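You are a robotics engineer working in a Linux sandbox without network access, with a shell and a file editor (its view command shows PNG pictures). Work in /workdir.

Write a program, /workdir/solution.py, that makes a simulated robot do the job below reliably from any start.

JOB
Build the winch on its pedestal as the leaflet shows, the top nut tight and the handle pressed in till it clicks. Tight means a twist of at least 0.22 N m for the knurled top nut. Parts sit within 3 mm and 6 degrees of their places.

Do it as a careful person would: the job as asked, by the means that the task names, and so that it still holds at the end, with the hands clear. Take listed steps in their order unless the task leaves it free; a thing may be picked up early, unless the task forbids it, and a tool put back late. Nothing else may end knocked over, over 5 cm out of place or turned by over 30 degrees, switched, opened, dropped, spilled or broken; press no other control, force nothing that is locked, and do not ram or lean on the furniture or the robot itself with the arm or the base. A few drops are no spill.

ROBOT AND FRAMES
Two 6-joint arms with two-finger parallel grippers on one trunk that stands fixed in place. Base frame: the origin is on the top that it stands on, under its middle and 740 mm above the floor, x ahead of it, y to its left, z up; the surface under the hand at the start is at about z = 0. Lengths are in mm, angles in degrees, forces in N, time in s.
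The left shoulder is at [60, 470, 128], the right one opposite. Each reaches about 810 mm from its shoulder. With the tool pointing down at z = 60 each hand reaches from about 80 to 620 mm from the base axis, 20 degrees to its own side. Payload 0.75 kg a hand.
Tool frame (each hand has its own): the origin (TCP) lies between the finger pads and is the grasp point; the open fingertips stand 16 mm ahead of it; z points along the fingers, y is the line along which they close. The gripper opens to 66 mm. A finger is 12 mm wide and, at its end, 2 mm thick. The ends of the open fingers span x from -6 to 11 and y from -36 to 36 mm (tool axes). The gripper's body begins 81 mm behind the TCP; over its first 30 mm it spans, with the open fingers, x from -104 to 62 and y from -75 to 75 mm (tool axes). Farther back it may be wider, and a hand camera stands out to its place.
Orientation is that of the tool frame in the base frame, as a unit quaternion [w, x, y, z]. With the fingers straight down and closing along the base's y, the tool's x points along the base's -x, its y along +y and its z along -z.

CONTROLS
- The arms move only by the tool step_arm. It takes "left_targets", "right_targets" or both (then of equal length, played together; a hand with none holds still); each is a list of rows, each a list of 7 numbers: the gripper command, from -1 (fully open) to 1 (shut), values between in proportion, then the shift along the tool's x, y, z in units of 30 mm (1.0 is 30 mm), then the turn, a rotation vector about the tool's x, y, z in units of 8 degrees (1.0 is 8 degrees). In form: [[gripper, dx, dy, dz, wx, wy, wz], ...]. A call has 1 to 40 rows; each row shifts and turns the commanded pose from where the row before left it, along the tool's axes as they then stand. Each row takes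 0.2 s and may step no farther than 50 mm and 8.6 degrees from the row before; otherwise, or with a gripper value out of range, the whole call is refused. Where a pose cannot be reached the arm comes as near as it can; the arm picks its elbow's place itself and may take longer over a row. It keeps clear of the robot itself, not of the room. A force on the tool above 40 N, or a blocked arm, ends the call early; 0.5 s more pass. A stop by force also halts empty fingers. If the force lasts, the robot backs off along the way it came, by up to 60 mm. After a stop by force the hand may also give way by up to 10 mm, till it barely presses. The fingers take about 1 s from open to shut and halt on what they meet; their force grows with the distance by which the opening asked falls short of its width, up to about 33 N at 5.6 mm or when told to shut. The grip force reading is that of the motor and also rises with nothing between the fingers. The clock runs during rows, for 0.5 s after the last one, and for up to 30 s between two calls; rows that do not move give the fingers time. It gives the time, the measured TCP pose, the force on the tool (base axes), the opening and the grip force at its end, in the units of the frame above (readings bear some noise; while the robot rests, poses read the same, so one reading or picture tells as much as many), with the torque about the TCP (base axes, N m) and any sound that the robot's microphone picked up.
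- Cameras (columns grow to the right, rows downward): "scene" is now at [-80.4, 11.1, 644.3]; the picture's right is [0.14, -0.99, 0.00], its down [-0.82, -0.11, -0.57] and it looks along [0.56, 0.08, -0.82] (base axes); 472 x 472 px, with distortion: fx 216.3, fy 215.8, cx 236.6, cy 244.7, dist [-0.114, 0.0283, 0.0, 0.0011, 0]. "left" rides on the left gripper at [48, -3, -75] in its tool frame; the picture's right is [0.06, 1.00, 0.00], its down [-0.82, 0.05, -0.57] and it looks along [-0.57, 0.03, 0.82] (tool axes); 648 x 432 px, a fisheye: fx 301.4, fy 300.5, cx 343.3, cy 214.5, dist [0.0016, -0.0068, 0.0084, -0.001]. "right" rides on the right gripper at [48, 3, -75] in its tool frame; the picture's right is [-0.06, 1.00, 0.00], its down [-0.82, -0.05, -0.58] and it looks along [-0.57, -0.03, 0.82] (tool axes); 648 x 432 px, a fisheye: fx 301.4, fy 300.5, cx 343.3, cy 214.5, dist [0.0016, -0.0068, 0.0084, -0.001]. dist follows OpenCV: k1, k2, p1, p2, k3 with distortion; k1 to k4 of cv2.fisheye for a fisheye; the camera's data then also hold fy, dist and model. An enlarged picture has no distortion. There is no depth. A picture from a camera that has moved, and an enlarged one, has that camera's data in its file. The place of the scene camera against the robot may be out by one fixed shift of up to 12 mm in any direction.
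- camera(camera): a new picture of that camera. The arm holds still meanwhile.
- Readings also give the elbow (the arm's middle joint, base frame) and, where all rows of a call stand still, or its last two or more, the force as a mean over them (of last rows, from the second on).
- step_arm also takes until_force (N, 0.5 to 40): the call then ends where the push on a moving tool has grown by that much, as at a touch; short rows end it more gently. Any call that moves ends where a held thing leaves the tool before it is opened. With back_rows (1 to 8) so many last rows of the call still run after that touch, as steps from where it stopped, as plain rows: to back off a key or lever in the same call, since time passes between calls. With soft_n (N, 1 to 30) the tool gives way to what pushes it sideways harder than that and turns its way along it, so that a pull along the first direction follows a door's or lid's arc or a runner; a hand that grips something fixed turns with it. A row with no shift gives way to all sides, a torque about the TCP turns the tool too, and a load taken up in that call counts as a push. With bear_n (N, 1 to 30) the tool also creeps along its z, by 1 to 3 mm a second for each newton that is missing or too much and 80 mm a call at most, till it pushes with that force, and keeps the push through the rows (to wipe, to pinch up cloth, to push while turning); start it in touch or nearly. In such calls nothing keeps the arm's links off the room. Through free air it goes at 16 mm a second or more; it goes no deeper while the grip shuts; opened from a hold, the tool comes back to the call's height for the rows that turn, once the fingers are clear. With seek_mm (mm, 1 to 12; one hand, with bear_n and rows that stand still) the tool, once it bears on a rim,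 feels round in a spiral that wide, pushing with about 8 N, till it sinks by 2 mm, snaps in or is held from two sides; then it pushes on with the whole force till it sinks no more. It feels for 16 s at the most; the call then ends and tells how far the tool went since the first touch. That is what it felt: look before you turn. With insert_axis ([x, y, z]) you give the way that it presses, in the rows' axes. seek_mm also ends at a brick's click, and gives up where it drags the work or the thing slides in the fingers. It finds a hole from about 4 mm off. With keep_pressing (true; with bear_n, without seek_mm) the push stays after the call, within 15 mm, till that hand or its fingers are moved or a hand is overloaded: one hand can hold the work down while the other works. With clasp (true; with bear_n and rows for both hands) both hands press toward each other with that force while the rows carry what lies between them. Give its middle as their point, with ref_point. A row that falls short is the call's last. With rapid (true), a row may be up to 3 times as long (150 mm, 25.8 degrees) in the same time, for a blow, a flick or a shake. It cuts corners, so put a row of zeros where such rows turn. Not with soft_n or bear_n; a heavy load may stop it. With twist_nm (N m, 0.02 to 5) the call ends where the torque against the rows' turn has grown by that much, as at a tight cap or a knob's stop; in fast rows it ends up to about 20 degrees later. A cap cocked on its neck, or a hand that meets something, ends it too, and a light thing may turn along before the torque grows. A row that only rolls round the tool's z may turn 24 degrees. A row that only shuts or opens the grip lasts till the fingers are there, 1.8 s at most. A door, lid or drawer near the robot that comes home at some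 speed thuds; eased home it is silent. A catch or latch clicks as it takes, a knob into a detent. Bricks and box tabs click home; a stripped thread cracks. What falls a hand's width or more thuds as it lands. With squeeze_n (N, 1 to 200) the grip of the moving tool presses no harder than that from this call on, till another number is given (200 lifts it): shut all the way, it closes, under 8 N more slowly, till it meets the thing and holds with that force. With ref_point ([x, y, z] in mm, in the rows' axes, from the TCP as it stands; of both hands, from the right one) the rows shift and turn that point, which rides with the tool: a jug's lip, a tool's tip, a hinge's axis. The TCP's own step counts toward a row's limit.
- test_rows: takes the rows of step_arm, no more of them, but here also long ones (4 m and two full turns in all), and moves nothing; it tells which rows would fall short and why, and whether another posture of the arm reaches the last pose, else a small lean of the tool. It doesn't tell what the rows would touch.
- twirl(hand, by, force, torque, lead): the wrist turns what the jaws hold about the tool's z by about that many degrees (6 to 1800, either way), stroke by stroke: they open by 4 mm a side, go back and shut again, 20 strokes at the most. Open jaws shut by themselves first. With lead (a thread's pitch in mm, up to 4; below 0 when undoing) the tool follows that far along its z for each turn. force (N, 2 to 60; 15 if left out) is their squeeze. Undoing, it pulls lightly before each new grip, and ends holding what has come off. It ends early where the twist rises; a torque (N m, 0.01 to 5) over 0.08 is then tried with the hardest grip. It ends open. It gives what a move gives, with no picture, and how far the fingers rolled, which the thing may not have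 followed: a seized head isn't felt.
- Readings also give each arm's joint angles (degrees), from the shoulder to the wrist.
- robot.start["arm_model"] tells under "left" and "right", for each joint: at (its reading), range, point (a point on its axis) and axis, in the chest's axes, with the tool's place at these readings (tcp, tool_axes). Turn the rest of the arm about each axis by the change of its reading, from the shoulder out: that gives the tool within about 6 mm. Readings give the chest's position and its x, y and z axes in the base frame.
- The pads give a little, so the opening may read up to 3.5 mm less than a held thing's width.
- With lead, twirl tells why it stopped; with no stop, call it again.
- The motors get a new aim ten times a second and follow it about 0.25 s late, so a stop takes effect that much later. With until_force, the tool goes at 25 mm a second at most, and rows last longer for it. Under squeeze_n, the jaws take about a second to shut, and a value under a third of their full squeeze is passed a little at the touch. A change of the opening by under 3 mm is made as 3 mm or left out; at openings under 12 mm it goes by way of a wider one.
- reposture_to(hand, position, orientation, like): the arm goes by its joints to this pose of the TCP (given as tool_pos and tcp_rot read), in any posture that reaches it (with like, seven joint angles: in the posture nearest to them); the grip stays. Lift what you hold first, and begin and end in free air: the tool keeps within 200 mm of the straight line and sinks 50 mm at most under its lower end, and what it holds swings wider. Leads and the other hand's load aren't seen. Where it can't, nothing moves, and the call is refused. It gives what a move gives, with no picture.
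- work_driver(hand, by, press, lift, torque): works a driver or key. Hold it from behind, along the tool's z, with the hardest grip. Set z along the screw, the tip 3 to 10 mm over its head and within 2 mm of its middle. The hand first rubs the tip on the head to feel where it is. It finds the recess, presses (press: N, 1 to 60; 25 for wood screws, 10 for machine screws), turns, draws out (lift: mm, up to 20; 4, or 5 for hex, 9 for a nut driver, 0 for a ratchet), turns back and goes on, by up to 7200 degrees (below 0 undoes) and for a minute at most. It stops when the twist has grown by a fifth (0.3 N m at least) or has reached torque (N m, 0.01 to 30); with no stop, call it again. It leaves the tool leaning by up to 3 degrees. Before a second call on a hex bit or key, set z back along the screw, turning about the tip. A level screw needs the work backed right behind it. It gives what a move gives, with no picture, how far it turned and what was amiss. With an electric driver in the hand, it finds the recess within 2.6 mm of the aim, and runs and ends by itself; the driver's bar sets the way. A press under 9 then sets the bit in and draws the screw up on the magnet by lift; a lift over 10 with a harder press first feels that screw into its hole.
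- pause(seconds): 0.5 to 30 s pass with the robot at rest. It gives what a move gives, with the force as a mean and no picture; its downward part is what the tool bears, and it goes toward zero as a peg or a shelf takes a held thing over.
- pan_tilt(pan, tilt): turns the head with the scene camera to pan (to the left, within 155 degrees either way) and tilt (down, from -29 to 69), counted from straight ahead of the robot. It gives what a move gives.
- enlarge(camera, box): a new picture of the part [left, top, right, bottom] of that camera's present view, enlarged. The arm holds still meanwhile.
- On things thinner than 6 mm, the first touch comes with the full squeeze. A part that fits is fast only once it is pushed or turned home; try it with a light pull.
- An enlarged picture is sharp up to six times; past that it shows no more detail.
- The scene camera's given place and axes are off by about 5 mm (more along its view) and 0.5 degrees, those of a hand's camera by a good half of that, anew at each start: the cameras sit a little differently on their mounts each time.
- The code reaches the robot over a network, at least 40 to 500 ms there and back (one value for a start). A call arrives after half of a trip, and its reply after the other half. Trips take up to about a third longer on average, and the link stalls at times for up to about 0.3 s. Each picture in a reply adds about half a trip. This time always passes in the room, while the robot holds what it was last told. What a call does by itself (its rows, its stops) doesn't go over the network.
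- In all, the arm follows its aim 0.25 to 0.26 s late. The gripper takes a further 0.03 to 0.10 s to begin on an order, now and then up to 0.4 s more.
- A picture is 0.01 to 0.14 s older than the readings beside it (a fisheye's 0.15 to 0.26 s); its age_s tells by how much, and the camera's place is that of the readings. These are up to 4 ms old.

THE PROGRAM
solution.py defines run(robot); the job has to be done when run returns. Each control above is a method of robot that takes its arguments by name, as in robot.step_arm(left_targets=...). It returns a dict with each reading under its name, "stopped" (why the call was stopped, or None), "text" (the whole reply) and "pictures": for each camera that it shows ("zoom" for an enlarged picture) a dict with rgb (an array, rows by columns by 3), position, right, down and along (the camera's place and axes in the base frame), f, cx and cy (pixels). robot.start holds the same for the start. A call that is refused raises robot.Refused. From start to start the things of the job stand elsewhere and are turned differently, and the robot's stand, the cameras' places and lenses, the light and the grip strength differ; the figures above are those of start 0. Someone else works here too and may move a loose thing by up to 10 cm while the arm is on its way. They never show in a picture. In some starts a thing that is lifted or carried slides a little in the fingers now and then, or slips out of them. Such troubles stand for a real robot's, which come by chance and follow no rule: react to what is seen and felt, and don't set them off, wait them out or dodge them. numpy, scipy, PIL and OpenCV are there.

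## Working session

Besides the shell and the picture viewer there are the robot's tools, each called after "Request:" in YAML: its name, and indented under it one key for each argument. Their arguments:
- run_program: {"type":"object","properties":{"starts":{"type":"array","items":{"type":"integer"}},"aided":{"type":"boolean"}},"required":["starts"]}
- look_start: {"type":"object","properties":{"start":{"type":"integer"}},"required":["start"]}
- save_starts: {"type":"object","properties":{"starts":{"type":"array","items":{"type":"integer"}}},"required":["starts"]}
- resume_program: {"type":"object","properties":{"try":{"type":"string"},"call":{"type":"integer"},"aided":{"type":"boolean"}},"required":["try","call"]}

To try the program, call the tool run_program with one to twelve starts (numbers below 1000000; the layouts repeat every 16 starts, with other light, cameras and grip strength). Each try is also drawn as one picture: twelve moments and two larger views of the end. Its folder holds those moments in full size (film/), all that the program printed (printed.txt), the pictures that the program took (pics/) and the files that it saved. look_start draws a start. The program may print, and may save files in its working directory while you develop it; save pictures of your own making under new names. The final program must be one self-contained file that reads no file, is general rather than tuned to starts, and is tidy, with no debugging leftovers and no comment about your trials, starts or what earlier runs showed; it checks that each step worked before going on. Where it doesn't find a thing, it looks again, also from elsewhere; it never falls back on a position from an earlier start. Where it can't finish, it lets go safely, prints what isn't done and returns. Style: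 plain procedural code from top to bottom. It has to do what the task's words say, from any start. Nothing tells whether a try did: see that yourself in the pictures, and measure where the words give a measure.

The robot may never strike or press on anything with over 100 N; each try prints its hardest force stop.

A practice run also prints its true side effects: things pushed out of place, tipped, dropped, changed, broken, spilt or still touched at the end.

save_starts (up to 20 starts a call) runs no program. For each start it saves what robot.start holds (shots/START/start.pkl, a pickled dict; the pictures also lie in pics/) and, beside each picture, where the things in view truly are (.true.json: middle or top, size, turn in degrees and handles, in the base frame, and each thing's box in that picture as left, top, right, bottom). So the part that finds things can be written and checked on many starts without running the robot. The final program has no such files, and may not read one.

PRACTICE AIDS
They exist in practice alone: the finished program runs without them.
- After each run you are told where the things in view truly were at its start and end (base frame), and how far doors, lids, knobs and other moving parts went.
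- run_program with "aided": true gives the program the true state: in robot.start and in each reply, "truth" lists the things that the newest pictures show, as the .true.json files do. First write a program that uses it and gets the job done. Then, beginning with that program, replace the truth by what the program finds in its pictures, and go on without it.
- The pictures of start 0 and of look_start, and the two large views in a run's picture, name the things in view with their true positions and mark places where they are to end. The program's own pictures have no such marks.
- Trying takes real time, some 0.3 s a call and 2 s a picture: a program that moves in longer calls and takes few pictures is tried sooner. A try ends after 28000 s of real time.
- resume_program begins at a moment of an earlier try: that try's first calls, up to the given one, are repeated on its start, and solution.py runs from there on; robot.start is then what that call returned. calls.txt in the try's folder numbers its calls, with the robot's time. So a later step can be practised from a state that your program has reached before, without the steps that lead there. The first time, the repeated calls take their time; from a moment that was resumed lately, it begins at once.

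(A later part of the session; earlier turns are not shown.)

```bash
cd /workdir; cat src/80_handle.py
```

```text
# ---------------------------------------------------------------- taking and putting

def face(h, point, ranges=(150, 190), elevations=(85, 70, 55), near=None, unlike=()):
    """Takes a hand to where its camera looks at a point, in a posture near the one given and from none of some
    places, and opens it there."""
    for farther in (0, 80):
        options = viewing_poses(h, point, np.add(ranges, farther), elevations)
        for eye in unlike:
            options = options[norm(camera_pose(h, options)[:, :3, 3] - eye, axis=1) > 0.5 * ranges[0]]
        if len(options):
            break
    else:
        raise Trouble('the %s camera cannot get a look' % h)
    eyes = camera_pose(h, options)[:, :3, 3] - point
    steep = eyes[:, 2] / norm(eyes, axis=1)
    near = ARM[h]['q'] if near is None else near
    travel(h, options[(abs(options - near).max(1) / 100 - 3 * steep + norm(eyes, axis=1) / 200).argmin()])
    set_fingers(h, 66)


def examine(h, thing, search, swing):
    """Measures a resting part from where the hand is. Tells whether it is there."""
    found, share = refined([picture_of(h, thing, search + 4)], thing, search, swing)
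    if share > 0.4:
        thing['pose'] = found
    return share > 0.4


def hold(h, thing, holds):
    """Notes what a hand holds, and its pose in the hand's frame."""
    balls = part_balls(thing['kind'])
    ARM[h].update(thing=thing, holds=holds, load=np.c_[carry(holds, balls[:, :3]), balls[:, 3]],
                  weight=KINDS[thing['kind']].get('weight', 0.05))
    thing.update(state='held', hand=h)


def part_with(h, at, state):
    """Notes that a hand no longer holds its part, and where that is."""
    ARM[h]['thing'].update(pose=at, state=state)
    ARM[h].update(thing=None, load=None, weight=0, bias=np.zeros(6))


def open_up(h, plan):
    """Lets go and draws the hand back."""
    set_fingers(h, min(ARM[h]['width'] + plan['give'], 66))
    withdraw(h, backed_off(plan, hand_pose(h), 30))


def look_closely(h, thing, near=None):
    """Measures a loose part from close by, in a posture near the one given; the long handle from two places.
    Returns how far it had been misjudged."""
    kind, before, pictures = thing['kind'], thing['pose'], []
    long = kind == 'handle'
    park(OTHER[h])
    for attempt in range(2 + long):
        face(h, carry(before, grip_point(kind)), (260, 320) if long else (150, 190), near=near,
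             unlike=[picture['pose'][:3, 3] for picture in pictures])
        pictures.append(picture_of(h, thing, 14 + 10 * long))
        note_keep(pictures[-1], long)  #D
        found, share = refined(pictures[-1 - long:], thing, 10) if attempt >= long else (before, 0)
        note('closely', kind, share, gap(before, found, grip_point(kind)))  #D
        if share > 0.4:
            thing['pose'] = found
            return gap(before, found, grip_point(kind))
    thing['state'] = 'lost'
    JOB['absent'].append((kind, before[:3, 3]))
    raise Trouble('the %s is not where it was' % kind)


def grasp(h, thing, plan):
    """Shuts a hand on a resting part."""
    kind = thing['kind']

    def goal(back=0):
        return backed_off(plan, gripping(thing, thing['pose'] @ plan['spin'], plan), back)
    set_fingers(h, plan['opening'])
    travel(h, joints_for(h, goal(30)))
    if not examine(h, thing, 4, 0 if kind in ('drum', 'handle') else 12) and thing['state'] == 'loose':
        thing['state'] = 'loose' if kind == 'handle' else 'lost'
        raise Trouble('the %s is not under the hand' % kind)
    glide(h, goal(KINDS[kind]['bite'] + 5))
    settle(h, goal(KINDS[kind]['bite'] + 4), (3, 0, 14), 1.5, 2, tries=3)
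    glide(h, goal(1.5))
    settle(h, goal(), (3, 0, 14), 0.7, 0.7, 1.0)
    if kind in ('pin', 'pawl') and toppled(kind, thing['pose']):
        press_down(h, shift(0, 0, -2) @ goal(), (3, 0, 14))
    note('at grip', *DBG['settle'])  #D
    if norm(gap(goal(), hand_pose(h), (3, 0, 14))[:3]) > 3.5:
        withdraw(h, goal(30))
        raise Trouble('the fingers do not get round the %s' % kind)
    set_fingers(h, 0)
    # Fingers that stay too far apart may have caught on what the part lies on.
    for rise in (1.7, 3.4):
        if ARM[h]['width'] - plan['width'] > 3.5:
            note('too wide', ARM[h]['width'])  #D
            set_fingers(h, plan['opening'])
            settle(h, shift(0, 0, rise) @ goal(), (3, 0, 14), 0.7, 0.7, 1.0)
            set_fingers(h, 0)
    note('gripped', kind, ARM[h]['width'], ARM[h]['reply'][h + '_finger_force'], gap(goal(), hand_pose(h)))  #D
    if not -4.5 < ARM[h]['width'] - plan['width'] < 3.5:
        open_up(h, plan)
        raise Trouble('the fingers did not shut well on the %s' % kind)


def take(h, thing, plan):
    kind = thing['kind']
    grasp(h, thing, plan)
    thing['pose'] = thing['pose'] @ plan['spin']
    holds = inv(hand_pose(h)) @ thing['pose']
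    hold(h, thing, shift(0, -carry(holds @ plan['grip'], (3, 0, 10))[1], 0) @ holds)
    ARM[h]['plan'] = plan
    withdraw(h, shift(0, 0, lift_for(kind)) @ hand_pose(h))


def gauge_hold(h, thing, pictures, spread, search, variants=np.eye(4)[None], within=999):
    """Notes where pictures show a part to sit in the fingers. If it matches poorly, it may have slid some way."""
    found, share = measure(pictures, thing, spread, search, variants, within=within)
    if share < 0.5:
        kind, at = thing['kind'], pose_of(thing)
        slid = inv(at) @ polished(pictures, thing, at, max(size_of(kind) / 20, 1.5), kind == 'handle')[0]
        fits = [measure(pictures, thing, spread, 8, guesses, within=within) for guesses in (variants, slid[None])]
        found, share = surest([(found, share + 0.1)] + fits)
    if share > 0.4:
        hold(h, thing, inv(hand_pose(h)) @ found)


def check_hold(h, thing):
    """Looks with a hand's own camera at how a part sits in its fingers."""
    kind, pads = thing['kind'], inv(ARM[h]['holds']) @ shift(3, 0, 10)
    swing = {'handle': 24, 'spindle': 40, 'drum': 16}.get(kind, 0)
    variants = pads @ about(1, np.arange(-swing, swing + 1, 2)) @ inv(pads)
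    if kind == 'gear':
        variants = about(2, np.arange(-10, 12, 2.5))
    gauge_hold(h, thing, [picture_of(h, thing, 6)], [3, 3, 3, 3, 3, 3 if 'alike' in KINDS[kind] else 0.01], 3, variants)


def hand_over(h, thing, plan):
    """Holds a part out and passes it to the other hand."""
    g = OTHER[h]
    travel(h, joints_for(h, plan['meeting'] @ inv(ARM[h]['holds'])))
    check_hold(h, thing)
    offered = dict(thing, pose=pose_of(thing))
    grasp(g, offered, plan['onward'])
    part_with(h, plan['relay'], 'loose')
    hold(g, thing, inv(hand_pose(g)) @ offered['pose'])
    ARM[g]['plan'] = plan['onward']
    open_up(h, plan)
    park(h)


def sight_seat(h, step, seat):
    """A seat as this arm sees it from here, measured by the edges round about it."""
    carrier = built(step['on'])
    point = carry(seat, (0, 0, min(step['clear'], POST_TOP - seat[2, 3])))
    around = np.vstack([circle(30, z, point[:2], 12)[:, :3] for z in (point[2] + 5, point[2] - 15)])
    picture = snap(h, carry(inv(camera_pose(h, ARM[h]['q'])), around), 0)
    spread, pivot = [4, 4, 3, 0.5, 0.5, 0.5 if carrier is JOB['base'] else 4], carry(inv(carrier['pose']), point)
    found, share = surest(measure([picture], carrier, spread, search, pivot=pivot) for search in (4, 0))
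    if share < 0.35:
        return seat
    moved = found @ inv(carrier['pose'])
    return shift(*carry(moved, point) - point) @ seat @ about(2, heading(moved[:, 0]))


def spot(h, thing):
    """The other hand's camera looks from two sides at how a held part stands to the one that it goes over."""
    g, kind = OTHER[h], thing['kind']
    below = built(KINDS[kind]['over'])
    mouth = carry(below['pose'], grip_point(below['kind']))
    top = carry(pose_of(thing), (0, 0, height_of(kind)))[2]
    around = np.vstack([circle(radius_of(kind) + 26, z, mouth[:2], 12)[:, :3] for z in (mouth[2] - 25, top + 6)])
    set_fingers(g, 66)
    options = viewing_poses(g, around.mean(0), np.array((150, 220)) + (top - mouth[2]) / 2, (8, 18, 28, 38), 12)
    rays = camera_pose(g, options)[:, :3, 3] - mouth
    holder = arm_balls(h, ARM[h]['q'][None], ARM[h]['width'])[0]
    sights = [mouth + np.outer(np.linspace(0.2, 1, 17), ray) for ray in rays]
    blocked = np.array([(cdist(sight, holder[:, :3]) - holder[:, 3]).min() < 25 for sight in sights])
    cost = 100.0 * blocked + norm(rays, axis=1) / 100 + rays[:, 2] / 100
    across = abs(np.sin(np.radians(heading(rays)[:, None] - heading(rays))))
    far = abs(options[:, None] - options).max(2) + abs(options - ARM[g]['q']).max(1)[:, None]
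    pairs, pictures = cost[:, None] + cost + far / 100 - 8 * across, []
    for k in np.unravel_index(pairs.argmin(), pairs.shape) if pairs.size else ():
        travel(g, options[k])
        picture = snap(g, carry(inv(camera_pose(g, ARM[g]['q'])), around), 0)
        found, share = measure([picture], below, [4, 4, 4, 0.01, 0.01, 0.01], 5)
        if share > 0.4:
            picture['pose'] = below['pose'] @ inv(found) @ picture['pose']
            pictures.append(picture)
    if pictures:
        gauge_hold(h, thing, pictures, [4, 4, 4, 2, 3, 2 if kind == 'handle' else 0.01], 8, within=radius_of(kind) + 1)


def press_handle(h, thing, seat):
    """The other hand presses on the head of the held handle, harder and harder. Tells whether it clicked."""
    g = OTHER[h]
    arm, tip = ARM[g], (3, 0, 16)
    score, goal = press_option(g, thing, seat, ARM[h]['q'])
    if score < -60:
        raise Trouble('no room to press the handle')
    set_fingers(g, 0)
    travel(g, joints_for(g, shift(0, 0, 30) @ goal))
    glide(g, shift(0, 0, 19) @ goal)
    settle(g, shift(0, 0, 18) @ goal, tip, 1, 2, 2, 5)
    hover, rest, JOB['clicked'] = arm['aim'], arm['force'][2], False
    for depth in range(4, 110, 4):
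        stopped = play(g, [solve_chain(g, shift(0, 0, -depth) @ chain(g, hover)[2])] * 2)
        note('  push', depth, gap(goal, hand_pose(g), tip)[:3], arm['force'], ARM[h]['force'], gap(seat, pose_of(thing))[:3])  #D
        on_rim = gap(goal, hand_pose(g), tip)[2] > 7
        if stopped or JOB['clicked'] or arm['force'][2] - rest > (20 if on_rim else 42):
            break
    play(g, spaced(g, [arm['aim'], hover], 0.3) + [hover] * 2)
    withdraw(g, shift(0, 0, 45) @ goal)
    return JOB['clicked']


def press_down(h, goal, point, tries=4):
    """Lowers the hand toward a pose, pushing no more than lightly. Returns how far short it stays."""
    arm = ARM[h]
    free = arm['bias']
    rate = slopes(lambda q: carry(hand_pose(h, q), point), arm['q'])[1]
    for attempt in range(tries):
        short = gap(goal, hand_pose(h), point)[2]
        if short < 0.8:
            break
        if creep(h, shift(0, 0, max(short - 3, 0)) @ goal, point, np.array([0.5, 0.5, 0.7, 0.8, 0.8, 0.8])):
            break
        wound = rate @ (arm['bias'] - free)
        arm['bias'] = free + (arm['bias'] - free) * min(1, 2.5 / (norm(wound) + 1e-9))
        note('  press', gap(goal, hand_pose(h), point), wound, ARM[h]['force'])  #D
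    short = gap(goal, hand_pose(h), point)[2]
    if short > 1.5:
        arm['bias'] = free
    return short


def slide_down(h, goal, point):
    """Lowers the hand to a pose in stages, easing it on where it sticks. Returns how far short it stays."""
    short = gap(goal, hand_pose(h), point)[2]
    while short > 6:
        stage = shift(0, 0, max(short - 15, 2)) @ goal
        stopped = glide(h, stage, 0.15)
        note('  slide', gap(stage, hand_pose(h), point), ARM[h]['reply'][h + '_force'])  #D
        if stopped or gap(stage, hand_pose(h), point)[2] > 4 and press_down(h, stage, point) > 4:
            return gap(goal, hand_pose(h), point)[2]
        short = gap(goal, hand_pose(h), point)[2]
    return press_down(h, goal, point)


def put_in(h, thing, step, plan):
    """Brings a held part over its seat, looks, and lowers it; where it does not enter, it tries round about."""
    arm, kind = ARM[h], thing['kind']
    seat = nominal = seat_of(step) @ about(2, plan['seat_spin'])
    entry, mouth = step['entry'], (0, 0, step['clear'] - step['entry'] if kind != 'ring' else 0)

    def hand_at(height, aside=(0, 0)):
        return shift(*aside, height) @ seat @ inv(arm['holds'])
    travel(h, joints_for(h, hand_at(step['clear'] + 14)))
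    depth = max(entry - 5, plan['release']) if kind != 'handle' else 0
    for attempt, aside in enumerate(SEARCH_PATTERN if kind != 'handle' else SEARCH_PATTERN[:1] * 4):
        if attempt in (0, 1, 2, 8) or kind == 'handle':
            if attempt:
                glide(h, hand_at(step['clear'] + 12), 0.3)
            check_hold(h, thing)
            if 'over' in KINDS[kind]:
                settle(h, hand_at(step['clear'] + 9), arm['holds'][:3, 3], 2, 3, 1, 4)
                spot(h, thing)
            else:
                seat = sight_seat(h, step, nominal)
            if step['clear'] > entry:
                settle(h, hand_at(step['clear'] + 10), arm['holds'][:3, 3], 1.5, 3, 1, 4)
                slide_down(h, hand_at(entry + 6), arm['holds'][:3, 3])
        glide(h, hand_at(entry + 4, aside), 0.3)
        point = carry(arm['holds'], mouth)
        settle(h, hand_at(entry + 2.5, aside), point, 0.4, 1.2, 0.7)
        note('over', *DBG['settle'])  #D
        if press_down(h, hand_at(depth, aside), point, 6 + 4 * (kind == 'handle')) < 1.5 or kind == 'handle':
            if kind != 'handle' or press_handle(h, thing, seat):
                break
    else:
        withdraw(h, hand_at(step['clear'] + 14))
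        raise Trouble('the %s does not go in' % kind)
    note('in at attempt', attempt)  #D
    if depth > plan['release'] + 1:
        slide_down(h, hand_at(plan['release'], aside), point)
    part_with(h, nominal, 'built')
    thing['step'] = step
    open_up(h, plan)


def set_down(h, at):
    """Sets what a hand holds down at a resting pose."""
    arm, thing = ARM[h], ARM[h]['thing']
    travel(h, joints_for(h, shift(0, 0, lift_for(thing['kind'])) @ at @ inv(arm['holds'])))
    if not toppled(thing['kind'], at):
        check_hold(h, thing)
    goal, foot, over = at @ inv(arm['holds']), arm['holds'][:3, 3], 37 if thing['kind'] == 'handle' else 5
    glide(h, shift(0, 0, over + 2) @ goal, 0.3)
    settle(h, shift(0, 0, over) @ goal, foot, 1.5, 1.5, 1, 5)
    slide_down(h, shift(0, 0, -1) @ goal, foot)
    part_with(h, shift(*(pose_of(thing) - at)[:2, 3], 0) @ at, 'loose')
    open_up(h, arm['plan'])


# ---------------------------------------------------------------- checking and turning built parts

def turn_in_thought(thing, angle):
    """Notes that a built part, with what it carries, has turned about its axis."""
    change = thing['pose'] @ about(2, angle) @ inv(thing['pose'])
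    for other in JOB['things']:
        if other is thing or other['state'] == 'built' and other['step']['on'] == thing['kind']:
            other['pose'] = change @ other['pose']


def inspect(h, thing, in_view=True):
    """Tells whether a built part is on its seat, and notes how it is turned there."""
    kind, seat = thing['kind'], thing['pose']
    point, eyes = carry(seat, grip_point(kind)), []
    for attempt in range(4):
        try:
            if attempt or not in_view or kind in ('drum', 'handle'):
                face(h, point, (260, 320) if kind == 'handle' else (170, 220), (75, 60, 45), unlike=eyes)
        except Trouble:
            continue
        eyes.append(camera_pose(h, ARM[h]['q'])[:3, 3])
        seen = examine(h, thing, *{'drum': (6, 180), 'handle': (4, 25)}.get(kind, (4, 12)))
        off, thing['pose'] = gap(seat, thing['pose']), seat
        note('inspect', kind, seen, off)  #D
        if seen and norm(off[:3]) < 5:
            turn_in_thought(thing, off[5] * (kind in ('drum', 'feeder', 'handle')))
            return True
    return False


def confirm(h, thing):
    """Makes sure that a part is on its seat. If the part of the present step is not, it counts as lost."""
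    if not inspect(h, thing):
        thing['state'] = 'lost' if thing['step'] is STEPS[JOB['done']] else 'built'
        raise Trouble('the %s is not on its seat' % thing['kind'])


def stroke(thing, angle, lead=0, **options):
    """Grips a built part and turns it toward an angle, following a thread's lead. Returns the hand, how far it
    turned, and whether it was stopped."""
    plan = stroke_plan(thing, angle)
    note_plan(thing, plan)  #D
    h, seat = plan['hand'], thing['pose']
    park(OTHER[h])
    try:
        grasp(h, thing, plan)
    except Trouble:
        JOB['tried'].append(plan)
        raise
    finally:
        axis, thing['pose'] = thing['pose'], seat
    start, angles = hand_pose(h), np.linspace(0, plan['angle'], 2 + int(abs(plan['angle']) / 5))[1:]
    way = shift(0, 0, lead * angles / 360) @ axis @ about(2, angles) @ inv(axis) @ start
    stopped = follow(h, joints_for(h, way), 0.5, 2, **options)
    turned = gap(start, hand_pose(h))[5]
    note('stroke', thing['kind'], plan['angle'], turned, stopped, ARM[h]['force'], ARM[h]['reply'][h + '_moment'])  #D
    turn_in_thought(thing, turned)
    open_up(h, plan)
    return h, turned, bool(stopped)


def turn_to(thing, wanted):
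    """Turns a built part till its pictures show that it heads this way on the pedestal."""
    share = KINDS[thing['kind']]['alike'] / 360
    for attempt in range(8):
        angle = wrap((wanted - heading((inv(JOB['pedestal']) @ thing['pose'])[:, 0])) / share) * share
        if abs(angle) < 1.5 + 0.3 * attempt:
            return
        confirm(stroke(thing, angle)[0], thing)
    raise Trouble('the %s does not turn to its place' % thing['kind'])


def tighten(nut):
    """Screws the nut down, stroke by stroke, till the twist stops the hand and stops it again at once."""
    stops = 0
    for attempt in range(40):
        h, turned, stopped = stroke(nut, -40 if stops else -130, THREAD_LEAD, twist_nm=NUT_TWIST)
        height = max(nut['pose'][2, 3] + THREAD_LEAD * turned / 360, NUT_TIGHT)
        nut['pose'] = shift(0, 0, height - nut['pose'][2, 3]) @ nut['pose']
        stops = stops + 1 if stopped else 0
        if stops > 1 and abs(turned) < 20:
            nut['pose'] = shift(0, 0, NUT_TIGHT - height) @ nut['pose']
            if inspect(h, nut):
                return
    raise Trouble('the nut does not get tight')


# ---------------------------------------------------------------- the steps

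def ways_in(thing, step):
    """The ways in which a hand can put a part in. The drum is turned if its pocket is out of reach."""
    places, carrier = place_options(thing, step), built(step['on'])
    if places or step['on'] != 'drum':
        return places
    for angle in [sign * size for size in range(20, 180, 15) for sign in (1, -1)]:
        turn_in_thought(carrier, angle)
        best = max([place['score'] for place in place_options(thing, step)], default=0)
        turn_in_thought(carrier, -angle)
        if best > 6:
            turn_to(carrier, heading((inv(JOB['pedestal']) @ carrier['pose'])[:, 0]) + angle)
            return place_options(thing, step)
    return places


def plan_for(loose, places):
    """The best plan for one of some like parts: straight to its seat, or else to a better place."""
    kind = loose[0]['kind']
    plan = best_of(direct_plan(thing, thing['pose'], places) for thing in loose)
    if plan and plan['ease'] < 12:
        return relay_plan(plan['thing'], places, plan['ease'] + 3, kind != 'spindle') or plan
    plan = plan or best_of(turnover_plan(thing) if inverted(kind, thing['pose'])
                           else relay_plan(thing, places, 0, kind != 'spindle') for thing in loose)
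    for thing in loose:
        if not plan and toppled(kind, thing['pose']):
            righting = [dict(grip, hand=h, score=0) for grip in grips_lying(kind, (50, -50)) for h in HANDS]
            plan = relay_plan(thing, righting, 0, False)
    return plan or best_of(unblocking_plan(thing) for thing in loose)


def choose(step):
    """A plan for a loose part of the step's kind, with less room round the hand if need be."""
    kind, JOB['margin'] = step['kind'], MARGINS[0]
    loose = [thing for thing in JOB['things'] if thing['kind'] == kind and thing['state'] == 'loose']
    if not loose:
        raise Trouble('no %s is to be seen' % kind)
    places = ways_in(loose[0], step)
    if not places:
        raise Trouble('no hand can reach the seat of the %s' % kind)
    for margin in MARGINS:
        JOB['margin'] = margin
        plan = plan_for(loose, places)
        if plan:
            return plan
    for thing in loose:
        thing['state'] = 'lost'
    raise Trouble('no hand can take the %s' % kind)


def fetch(plan):
    """Looks closely at a part, takes it, and sets it down again if the plan is to. Tells whether it is held."""
    h, thing = plan['hand'], plan['thing']
    note_plan(thing, plan)  #D
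    misjudged = look_closely(h, thing, joints_for(h, thing['pose'] @ plan['spin'] @ plan['grip']))
    if norm(misjudged[3:]) > 4 or norm(misjudged[:3]) > 4:
        score, plan['spin'] = pick_option(h, thing, thing['pose'], plan)
        if score < 0:
            return False
    JOB['tried'].append(plan)
    take(h, thing, plan)
    if 'meeting' in plan:
        hand_over(h, thing, plan)
    if 'relay' in plan:
        set_down(thing['hand'], plan['relay'])
        JOB['tried'].pop()
    return thing['state'] == 'held'


def make_way():
    """Moves the parts that the growing winch would shut in out into the open while they can still be taken."""
    centre = JOB['pedestal'][:2, 3]
    for thing in JOB['things']:
        if thing['state'] == 'loose' and thing['kind'] != 'drum' and norm(thing['pose'][:2, 3] - centre) < 200:
            JOB['fixtures'] = pedestal_blocks() + [block(*centre, radius, top) for radius, top in WINCH]
            best = max([taking['ease'] for taking in takings_of(thing)], default=0)
            JOB['fixtures'] = pedestal_blocks()
            plan = best < 8 and relay_plan(thing, None, best)
            if plan:
                fetch(plan)


def is_done(step):
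    return any(thing['state'] == 'built' and thing['step'] is step for thing in JOB['things'])


def fit_part(step):
    """Takes a part of the step's kind, by way of a better place if need be, puts it on its seat, and turns it home."""
    kind = step['kind']
    for attempt in range(10):
        plan = not is_done(step) and choose(step)
        if not plan:
            break
        if fetch(plan):
            put_in(plan['hand'], plan['thing'], step, plan)
            confirm(plan['hand'], plan['thing'])
    if not is_done(step):
        raise Trouble('the %s cannot be brought in' % kind)
    if kind in ('feeder', 'handle'):
        turn_to(built(kind), step['seat'][3])
    if kind == 'nut':
        tighten(built(kind))
```

```bash
cd /workdir; cat src/70_plan.py
```

```text
# ---------------------------------------------------------------- choosing grips

def grip_pose(kind, lean, turn, side=0, lying=False):
    """The hand's pose in a part's frame: the camera side toward the heading turn, the fingers leaning that way, and
    the middle of as much pad as reaches over the part on the part's axis. The handle's bar may be taken from a side.
    A lying part is taken farther down its length, and with the fingers' ends no deeper than its underside."""
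    hand = about(1, -lean) @ about(0, 180)
    if kind == 'drum':
        return shift(0, 0, 59) @ about(2, turn) @ hand @ shift(-3, 0, -7)
    if kind == 'knob':
        return shift(KNOB, 0, 74) @ about(2, turn) @ hand @ shift(-3, 0, -9.5)
    u, v = combined(np.linspace(0, 1, 21), np.linspace(0, 1, 33))
    pad = np.c_[(1 - u) * (1 - v), u * (1 - v), u * v, (1 - u) * v] @ PAD
    pad = carry(hand, np.insert(pad, 1, 0, axis=1))
    lowest, bite = pad[:, 2].min(), min(height_of(kind) - 2, 19) if lying else KINDS[kind]['bite']
    middle = np.average(pad[:, 0], weights=(pad[:, 2] < lowest + bite) * (1 - v))
    if lying:
        deepest = (pad[:, 0] * np.sign(lean)).max() - (3 if kind == 'pawl' else radius_of(kind) - 1)
        middle = np.sign(lean) * max(middle * np.sign(lean), deepest)
    top = shift(*grip_point(kind))
    if kind == 'handle':
        top = top @ about(1, -4.5) @ about(0, side) @ shift(0, 0, 6.5)
    return top @ about(2, turn) @ shift(-middle, 0, -bite - lowest) @ hand


def new_grip(kind, at, width, dislike, skews=(0,), draw=None):
    """A grip: the hand's pose on the part, the part's width there, how much less it is liked than the best, and by how
    much the part may lie askew to it, for the shutting fingers to turn. The fingers give so much when they let go, and
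    come and go from above, or else along themselves, draw times as far."""
    return dict(grip=at, width=width, opening=min(width + 11 + max(skews) / 6, 66), dislike=dislike, skews=skews,
                give=30 if kind == 'handle' else 10, draw=draw or {'drum': 1.5, 'handle': 1}.get(kind))


def grips_for(kind, leans=None):
    """The grips with which a kind of part is put in."""
    shape = KINDS[kind]
    leans = leans or shape['leans']
    grips = [new_grip(kind, grip_pose(kind, lean, turn, side), BAR_THICKNESS if side else shape['width'],
                      leans.index(lean) * min(0.5, 4 / len(leans)), draw=(kind == 'handle') / np.cos(np.radians(lean)))
             for lean in leans for turn in shape.get('turns', (0,))
             for side in ((0, 90, -90) if kind == 'handle' else (0,))]
    if kind == 'handle':
        hand, knob = hand_balls(shape['width'] + 11), part_balls(kind)[-6:]
        grips = [grip for grip in grips
                 if (cdist(knob[:, :3], carry(grip['grip'], hand[:, :3])) - hand[:, 3]).min() > 25]
    return grips


def grips_lying(kind, leans):
    """The grips for a part that has toppled."""
    shape = KINDS[kind]
    skews = (0, -4, 4, -8, 8, -12, 12, -16, 16) if kind == 'pawl' else (0, -3, 3)
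    return [new_grip(kind, grip_pose(kind, lean, turn, lying=True), shape['width'], 0, skews, 1)
            for lean in leans for turn in shape.get('turns', (0,))]


def grips_endwise(kind):
    """The grips that take a toppled part by its two ends; a small one also with the very corners of the fingers."""
    spots = ((-3, 0), (0.5, 0), (-1, 4), (-1, -4)) if kind in ('pin', 'pawl') else ((radius_of(kind) - 10, 0),)
    hand = about(1, -90) @ about(2, -90) @ shift(-3, 0, -16)
    length = height_of(kind)
    return [new_grip(kind, about(2, turn) @ shift(x, y, length / 2) @ hand, length, 2 + 4 * (k > 0), draw=1)
            for turn in (range(0, 360, 15) if KINDS[kind].get('alike') == 360 else (0,))
            for k, (x, y) in enumerate(spots) if length < 40]


def grips_inverted(kind):
    """The grips for a part that lies upside down: across it, or across its wall where it is too wide."""
    shape = KINDS[kind]
    aside, deeper, width = shape.get('wall', (0, 0, shape['width']))
    return [new_grip(kind, upturned(kind) @ shift(0, side * aside, -deeper) @ grip_pose(kind, lean, turn),
                     width, abs(lean) / 15, draw=1)
            for lean in (0, 15, -15, 30, -30) for turn in shape.get('turns', (0,))
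            for side in ((1, -1) if aside else (1,))]


def grips_to_move(kind, at):
    """The grips with which a kind of part can be carried from this pose to a better place."""
    if inverted(kind, at):
        return grips_inverted(kind)
    if toppled(kind, at) and kind != 'drum':
        shaft = [new_grip(kind, shift(4 * np.sign(lean), 0, -down) @ grip_pose(kind, lean, 0, lying=True),
                          16, 2, draw=1)
                 for lean in (60, -60, 90, -90, 120, -120) for down in (35, 65) if kind == 'spindle']
        return grips_lying(kind, RIGHTING_LEANS + (75, -75, 90, -90, 105, -105)) + grips_endwise(kind) + shaft
    grips = grips_for(kind, None if kind == 'drum' else ALL_LEANS)
    if kind == 'gear':
        return [dict(grip, skews=(0, -7.5, 7.5)) for grip in grips]
    if kind == 'pawl':
        grips += [new_grip(kind, shift(-3, 0, 0) @ grip_pose(kind, lean, turn), 8, 1 + abs(lean) / 20,
                           (0, -15, 15, -30, 30))
                  for lean in ALL_LEANS for turn in (0, 180)]
    if kind == 'handle':
        grips += [new_grip(kind, grip_pose('knob', lean, side * (90 + askew)), 30, 2)
                  for lean in range(-135, 136, 15) for side in (-1, 1) for askew in (0, -15, 15, -30, 30)]
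    return grips


def disliked(h, grip):
    """How much less a grip is liked than the best, the more so for having failed at this step."""
    failures = sum(h == plan['hand'] and np.allclose(grip['grip'], plan['grip']) for plan in JOB['tried'])
    return grip['dislike'] + 6 * failures


def backed_off(grip, hand, distance):
    """A gripping pose drawn back along the way by which the fingers come and go."""
    return hand @ shift(0, 0, -distance * grip['draw']) if grip['draw'] else shift(0, 0, distance) @ hand


def lift_for(kind):
    return {'spindle': 55, 'handle': 35}.get(kind, 25)


def ease(h, hands, width, obstacles, theirs=()):
    """How well an arm does at each row of hand poses: by the clearance and the joints' room, or below zero."""
    q = joints_for(h, hands)
    room = np.minimum(joint_room(q), (q[..., 2] - 22) / 2).min(1)
    score = np.full(len(q), -99.0)
    ok = (np.nan_to_num(room, nan=-1) > 2) & (np.ptp(q, axis=1).max(1) < 90)
    if ok.any():
        clear = clearance(h, q[ok].reshape(-1, 6), width, obstacles, tips=4, theirs=theirs).reshape(ok.sum(), -1).min(1)
        merit = np.minimum(clear, 12) + np.interp(room[ok], (2, 6, 20), (0, 2.5, 5))
        score[ok] = np.where(clear > JOB['margin'], merit, clear - 50)
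    return score


def less(score, dislike):
    """Scores lowered, yet so that what can be done stays above zero."""
    return np.where(score > 0, np.maximum(score - dislike, 0.1), score)


def best_of(plans):
    return max(filter(None, plans), key=lambda plan: plan['score'], default=None)


def gripping(thing, at, grip):
    """The hand's pose for a grip on a part at this pose, raised a little where the fingers' ends would meet what the
    part lies on."""
    hands = at @ grip['grip']
    ends = carry(hands, hand_balls(grip['opening'])[:12, :3])
    apart = distances(np.insert(ends, 3, 0, axis=-1), all_obstacles(thing)).min(-1)
    return shift(0, 0, np.clip(0.5 - apart, 0, 2 if toppled(thing['kind'], at.reshape(-1, 4, 4)[0]) else 4)) @ hands


def pick_option(h, thing, at, grip):
    """The best way to take a part that lies at this pose with a given grip: the score, and the turn into a like
    pose that the part has to be given in thought."""
    kind = thing['kind']
    turns, skews = combined(like_turns(kind, 10), grip['skews'])
    spins = about(2, turns + skews)
    if toppled(kind, at) and kind in EITHER_WAY_UP:
        spins, skews = np.vstack([spins, upturned(kind) @ spins]), np.tile(skews, 2)
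    hands = gripping(thing, at @ spins, grip)
    way = [backed_off(grip, hands, d) for d in (0, 15, 35)] + [shift(0, 0, lift_for(kind)) @ hands]
    score = ease(h, np.stack(way, 1), grip['opening'], all_obstacles(thing))
    score = less(score, abs(skews) / 12 + 8 * abs(hands[:, 2, 1]))
    return score.max(), spins[score.argmax()]


def built(kind):
    """The topmost part of a kind on the pedestal."""
    things = [thing for thing in [JOB['base']] + JOB['things'] if thing['kind'] == kind and thing['state'] == 'built']
    return max(things, key=lambda thing: thing['pose'][2, 3])


def seat_of(step):
    x, y, z, turn = step['seat']
    return built(step['on'])['pose'] @ shift(x, y, z) @ about(2, turn)


def press_option(h, thing, at, holder_q):
    """The best pose, and its score, in which an arm's shut fingers stand on the head of the handle at this pose
    while the other arm holds its bar."""
    leans, turns = combined((0, 15, -15, 30, -30, 42), np.arange(0, 360, 20))
    head = at @ shift(0, 0, height_of('handle'))
    hands = head @ about(2, turns) @ about(1, -leans) @ about(0, 180) @ shift(-3, 0, -16)
    obstacles = all_obstacles(thing) + [b for b in part_blocks('handle', at) if norm(b[:2] - at[:2, 3]) > 40]
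    score = ease(h, np.stack([shift(0, 0, z) @ hands for z in (0, 30)], 1), 0, obstacles,
                 arm_balls(OTHER[h], holder_q[None], 20)[0]) - abs(leans) / 8
    return score.max(), hands[score.argmax()]


def place_option(h, thing, step, grip):
    """The best way to put a part in with a given grip: the score, the turn on its seat, and how high to let go."""
    kind = thing['kind']
    obstacles = all_obstacles(thing)
    spins = np.arange(-180, 180, 15) if kind == 'handle' else like_turns(kind)
    seats = seat_of(step) @ about(2, spins)
    hands = seats @ grip['grip']
    score, release = np.full(len(hands), -99.0), np.zeros(len(hands))
    for height in step['release']:
        todo = np.flatnonzero(score < 0)
        if len(todo):
            heights = np.linspace(height, step['clear'] + 14, 2 + int(step['clear'] / 30))
            way = [shift(0, 0, z) @ hands[todo] for z in heights]
            way.append(backed_off(grip, way[0], 30))
            score[todo] = ease(h, np.stack(way, 1), grip['width'] + grip['give'] - 4, obstacles)
            release[todo] = height
    for k in np.flatnonzero(score > 0) if kind == 'handle' else ():
        pressing = press_option(OTHER[h], thing, seats[k], joints_for(h, hands[k]))[0]
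        score[k] = max(score[k] + pressing - abs(spins[k]) / 30, 1) if pressing > 0 else -1
    score = less(score, 0.2 * release)
    return score.max(), spins[score.argmax()], release[score.argmax()]


def place_options(thing, step):
    """All the ways in which a hand can put a part in."""
    options = []
    for h, grip in itertools.product(HANDS, grips_for(thing['kind'])):
        score, spin, release = place_option(h, thing, step, grip)
        if score > 0:
            options.append(dict(grip, hand=h, score=score - disliked(h, grip), seat_spin=spin, release=release))
    return options


def direct_plan(thing, at, places):
    """The best way to take a part from this pose and put it in with one and the same grip."""
    picks = [(place, *pick_option(place['hand'], thing, at, place)) for place in places]
    return best_of(dict(place, thing=thing, score=place['score'] + score, ease=score, spin=spin)
                   for place, score, spin in picks if score > 0)


def takings_of(thing):
    """All the ways in which a hand can take a part from where it lies, the best first."""
    picks = [(h, grip, *pick_option(h, thing, thing['pose'], grip))
             for grip in grips_to_move(thing['kind'], thing['pose']) for h in HANDS]
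    return sorted((dict(grip, thing=thing, hand=h, spin=spin, ease=score, score=score - disliked(h, grip))
                   for h, grip, score, spin in picks if score > 0), key=lambda taking: -taking['score'])


def free_places(thing, upright):
    """Resting poses for a part in the open, upright or as it lies, those within easy reach of both hands first."""
    kind, at = thing['kind'], thing['pose']
    rests = about(2, np.arange(0, KINDS[kind].get('alike', 1), 45))
    if kind == 'handle':
        rests = np.vstack([rests @ shift(-BALANCE, 0, 16) @ about(0, roll)
                           for roll in (90, -90) if roll * at[2, 1] > -45])
    elif not upright:
        lying = squared(kind, at) if toppled(kind, at) else about(1, 90)
        rests = grounded(kind, about(2, np.arange(0, 360, 45)) @ shift(*-carry(lying, middle_of(kind))) @ lying)
    x, y, way = combined(range(140, 520, 25), range(-300, 480, 25), range(len(rests)))
    poses, balls = shift(x, y, 0) @ rests[way], part_balls(kind)[::2]
    high = np.insert(carry(shift(0, 0, 1e4) @ poses, balls[:, :3]), 3, balls[:, 3], axis=2)
    free = distances(high, [b[:6] + [2e4] for b in all_obstacles(thing)]).min(1)
    merit = np.minimum(free, 70) - 0.25 * np.max([norm(np.c_[x, y] - SHOULDER[h][:2], axis=1) for h in HANDS], 0)
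    order, chosen = np.argsort(-merit, kind='stable'), []
    for k in order[free[order] > 12]:
        if all(np.hypot(x[k] - x[j], y[k] - y[j]) > 45 or way[k] != way[j] for j in chosen):
            chosen.append(k)
        if len(chosen) >= 25 * len(rests):
            break
    return poses[chosen]


def relay_plan(thing, places, least, upright=True):
    """The best way to set a part down in the open, where a hand can take it again and bring it to one of some places,
    if any are given; both times with some least ease."""
    takings, plans = [taking for taking in takings_of(thing) if taking['ease'] > least], []
    for at in free_places(thing, upright) if takings else ():
        onward = direct_plan(thing, at, places) if places else dict(score=0, ease=99)
        for taking in takings if onward and onward['ease'] > least else ():
            score, spin = pick_option(taking['hand'], thing, at, dict(taking, skews=(0,)) if upright else taking)
            if score > 0:
                plans.append(dict(taking, score=2 * taking['score'] + score + onward['score'], relay=at @ spin))
                break
        if len(plans) >= 8:
            break
    return best_of(plans)


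def turnover_plan(thing):
    """The best way to turn a part over: one hand holds it out, the other takes it from behind and sets it down."""
    kind, obstacles, plans = thing['kind'], all_obstacles(thing), []
    x, z, way, lean, spin = combined((260, 340), (300, 380), (-30, 0, 30), (65, 90, 115), range(0, 360, 30))

    def ease_at(h, grip, poses):
        way = [poses @ grip['grip'] @ shift(0, 0, -back) for back in (0, 45)]
        return ease(h, np.stack(way, 1), grip['opening'], obstacles)

    def fingers(grip):
        return carry(grip['grip'], hand_balls(grip['opening'])[:, :3])
    onwards = [dict(grip, grip=about(2, turn) @ grip['grip'], draw=1, spin=np.eye(4))
               for grip in grips_for(kind, (0, 15, -15)) for turn in like_turns(kind, 45)]
    for taking in takings_of(thing):
        h = taking['hand']
        meetings = shift(x, 0, z) @ about(2, way + 90 * TURN_SIGN[h]) @ about(1, lean) @ about(2, spin)
        giving = ease_at(h, taking, meetings)
        best = np.argsort(-giving)[:60]
        for onward in onwards:
            room = cdist(fingers(taking), fingers(onward)).min()
            score = np.minimum(giving[best], ease_at(OTHER[h], onward, meetings[best])) if room > 12 else np.zeros(1)
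            if score.max() > 0:
                plans.append(dict(taking, score=taking['score'] + score.max() + min(room, 20) / 2, onward=onward,
                                  meeting=meetings[best[score.argmax()]]))
        if len(plans) >= 20:
            break
    plan = best_of(plans)
    for at in free_places(thing, True) if plan else ():
        score, spin = pick_option(OTHER[plan['hand']], thing, at, plan['onward'])
        if score > 8:
            return dict(plan, relay=at @ spin)
    return None


def unblocking_plan(thing):
    """The best way to set aside a loose part that keeps the hands from this one."""
    plans, points = [], carry(thing['pose'], part_balls(thing['kind'])[:, :3])
    for other in JOB['things']:
        near = cdist(points, carry(other['pose'], part_balls(other['kind'])[:, :3])).min() < 60
        if near and other is not thing and other['state'] == 'loose':
            other['state'] = 'lost'
            freed = takings_of(thing)
            other['state'] = 'loose'
            plans.append(freed and relay_plan(other, None, 0, other['kind'] != 'spindle'))
    return best_of(plans)


def stroke_plan(thing, angle):
    """The grip with which a built part can be turned farthest toward an angle in one stroke, and how far."""
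    kind, plans = thing['kind'], []
    spins = np.sign(angle) * np.arange(0, 360, 10)
    wanted = int(np.ceil(min(abs(angle), 130) / 10))
    for h, grip in itertools.product(HANDS, grips_for(kind)[:1 if kind == 'drum' else None]):
        hands = thing['pose'] @ about(2, spins) @ grip['grip']
        score = ease(h, np.stack([hands, backed_off(grip, hands, 30)], 1), grip['opening'], all_obstacles(thing))
        q = joints_for(h, hands)
        score[(abs(q - np.roll(q, 1, 0)).max(1) > 28) | (abs(q[:, 5]) > 160)] = -1
        for start in range(36 if kind in ('drum', 'nut') else 1):
            ahead = np.minimum.accumulate(np.roll(score, -start)[:wanted + 1])
            count = (ahead > 0).sum() - 1
            if count > 0:
                plans.append(dict(grip, hand=h, score=3 * count + ahead[count] - disliked(h, grip),
                                  spin=about(2, spins[start]), angle=np.sign(angle) * min(abs(angle), 10 * count)))
    if not plans:
        raise Trouble('no way to turn the %s' % kind)
    return best_of(plans)
```

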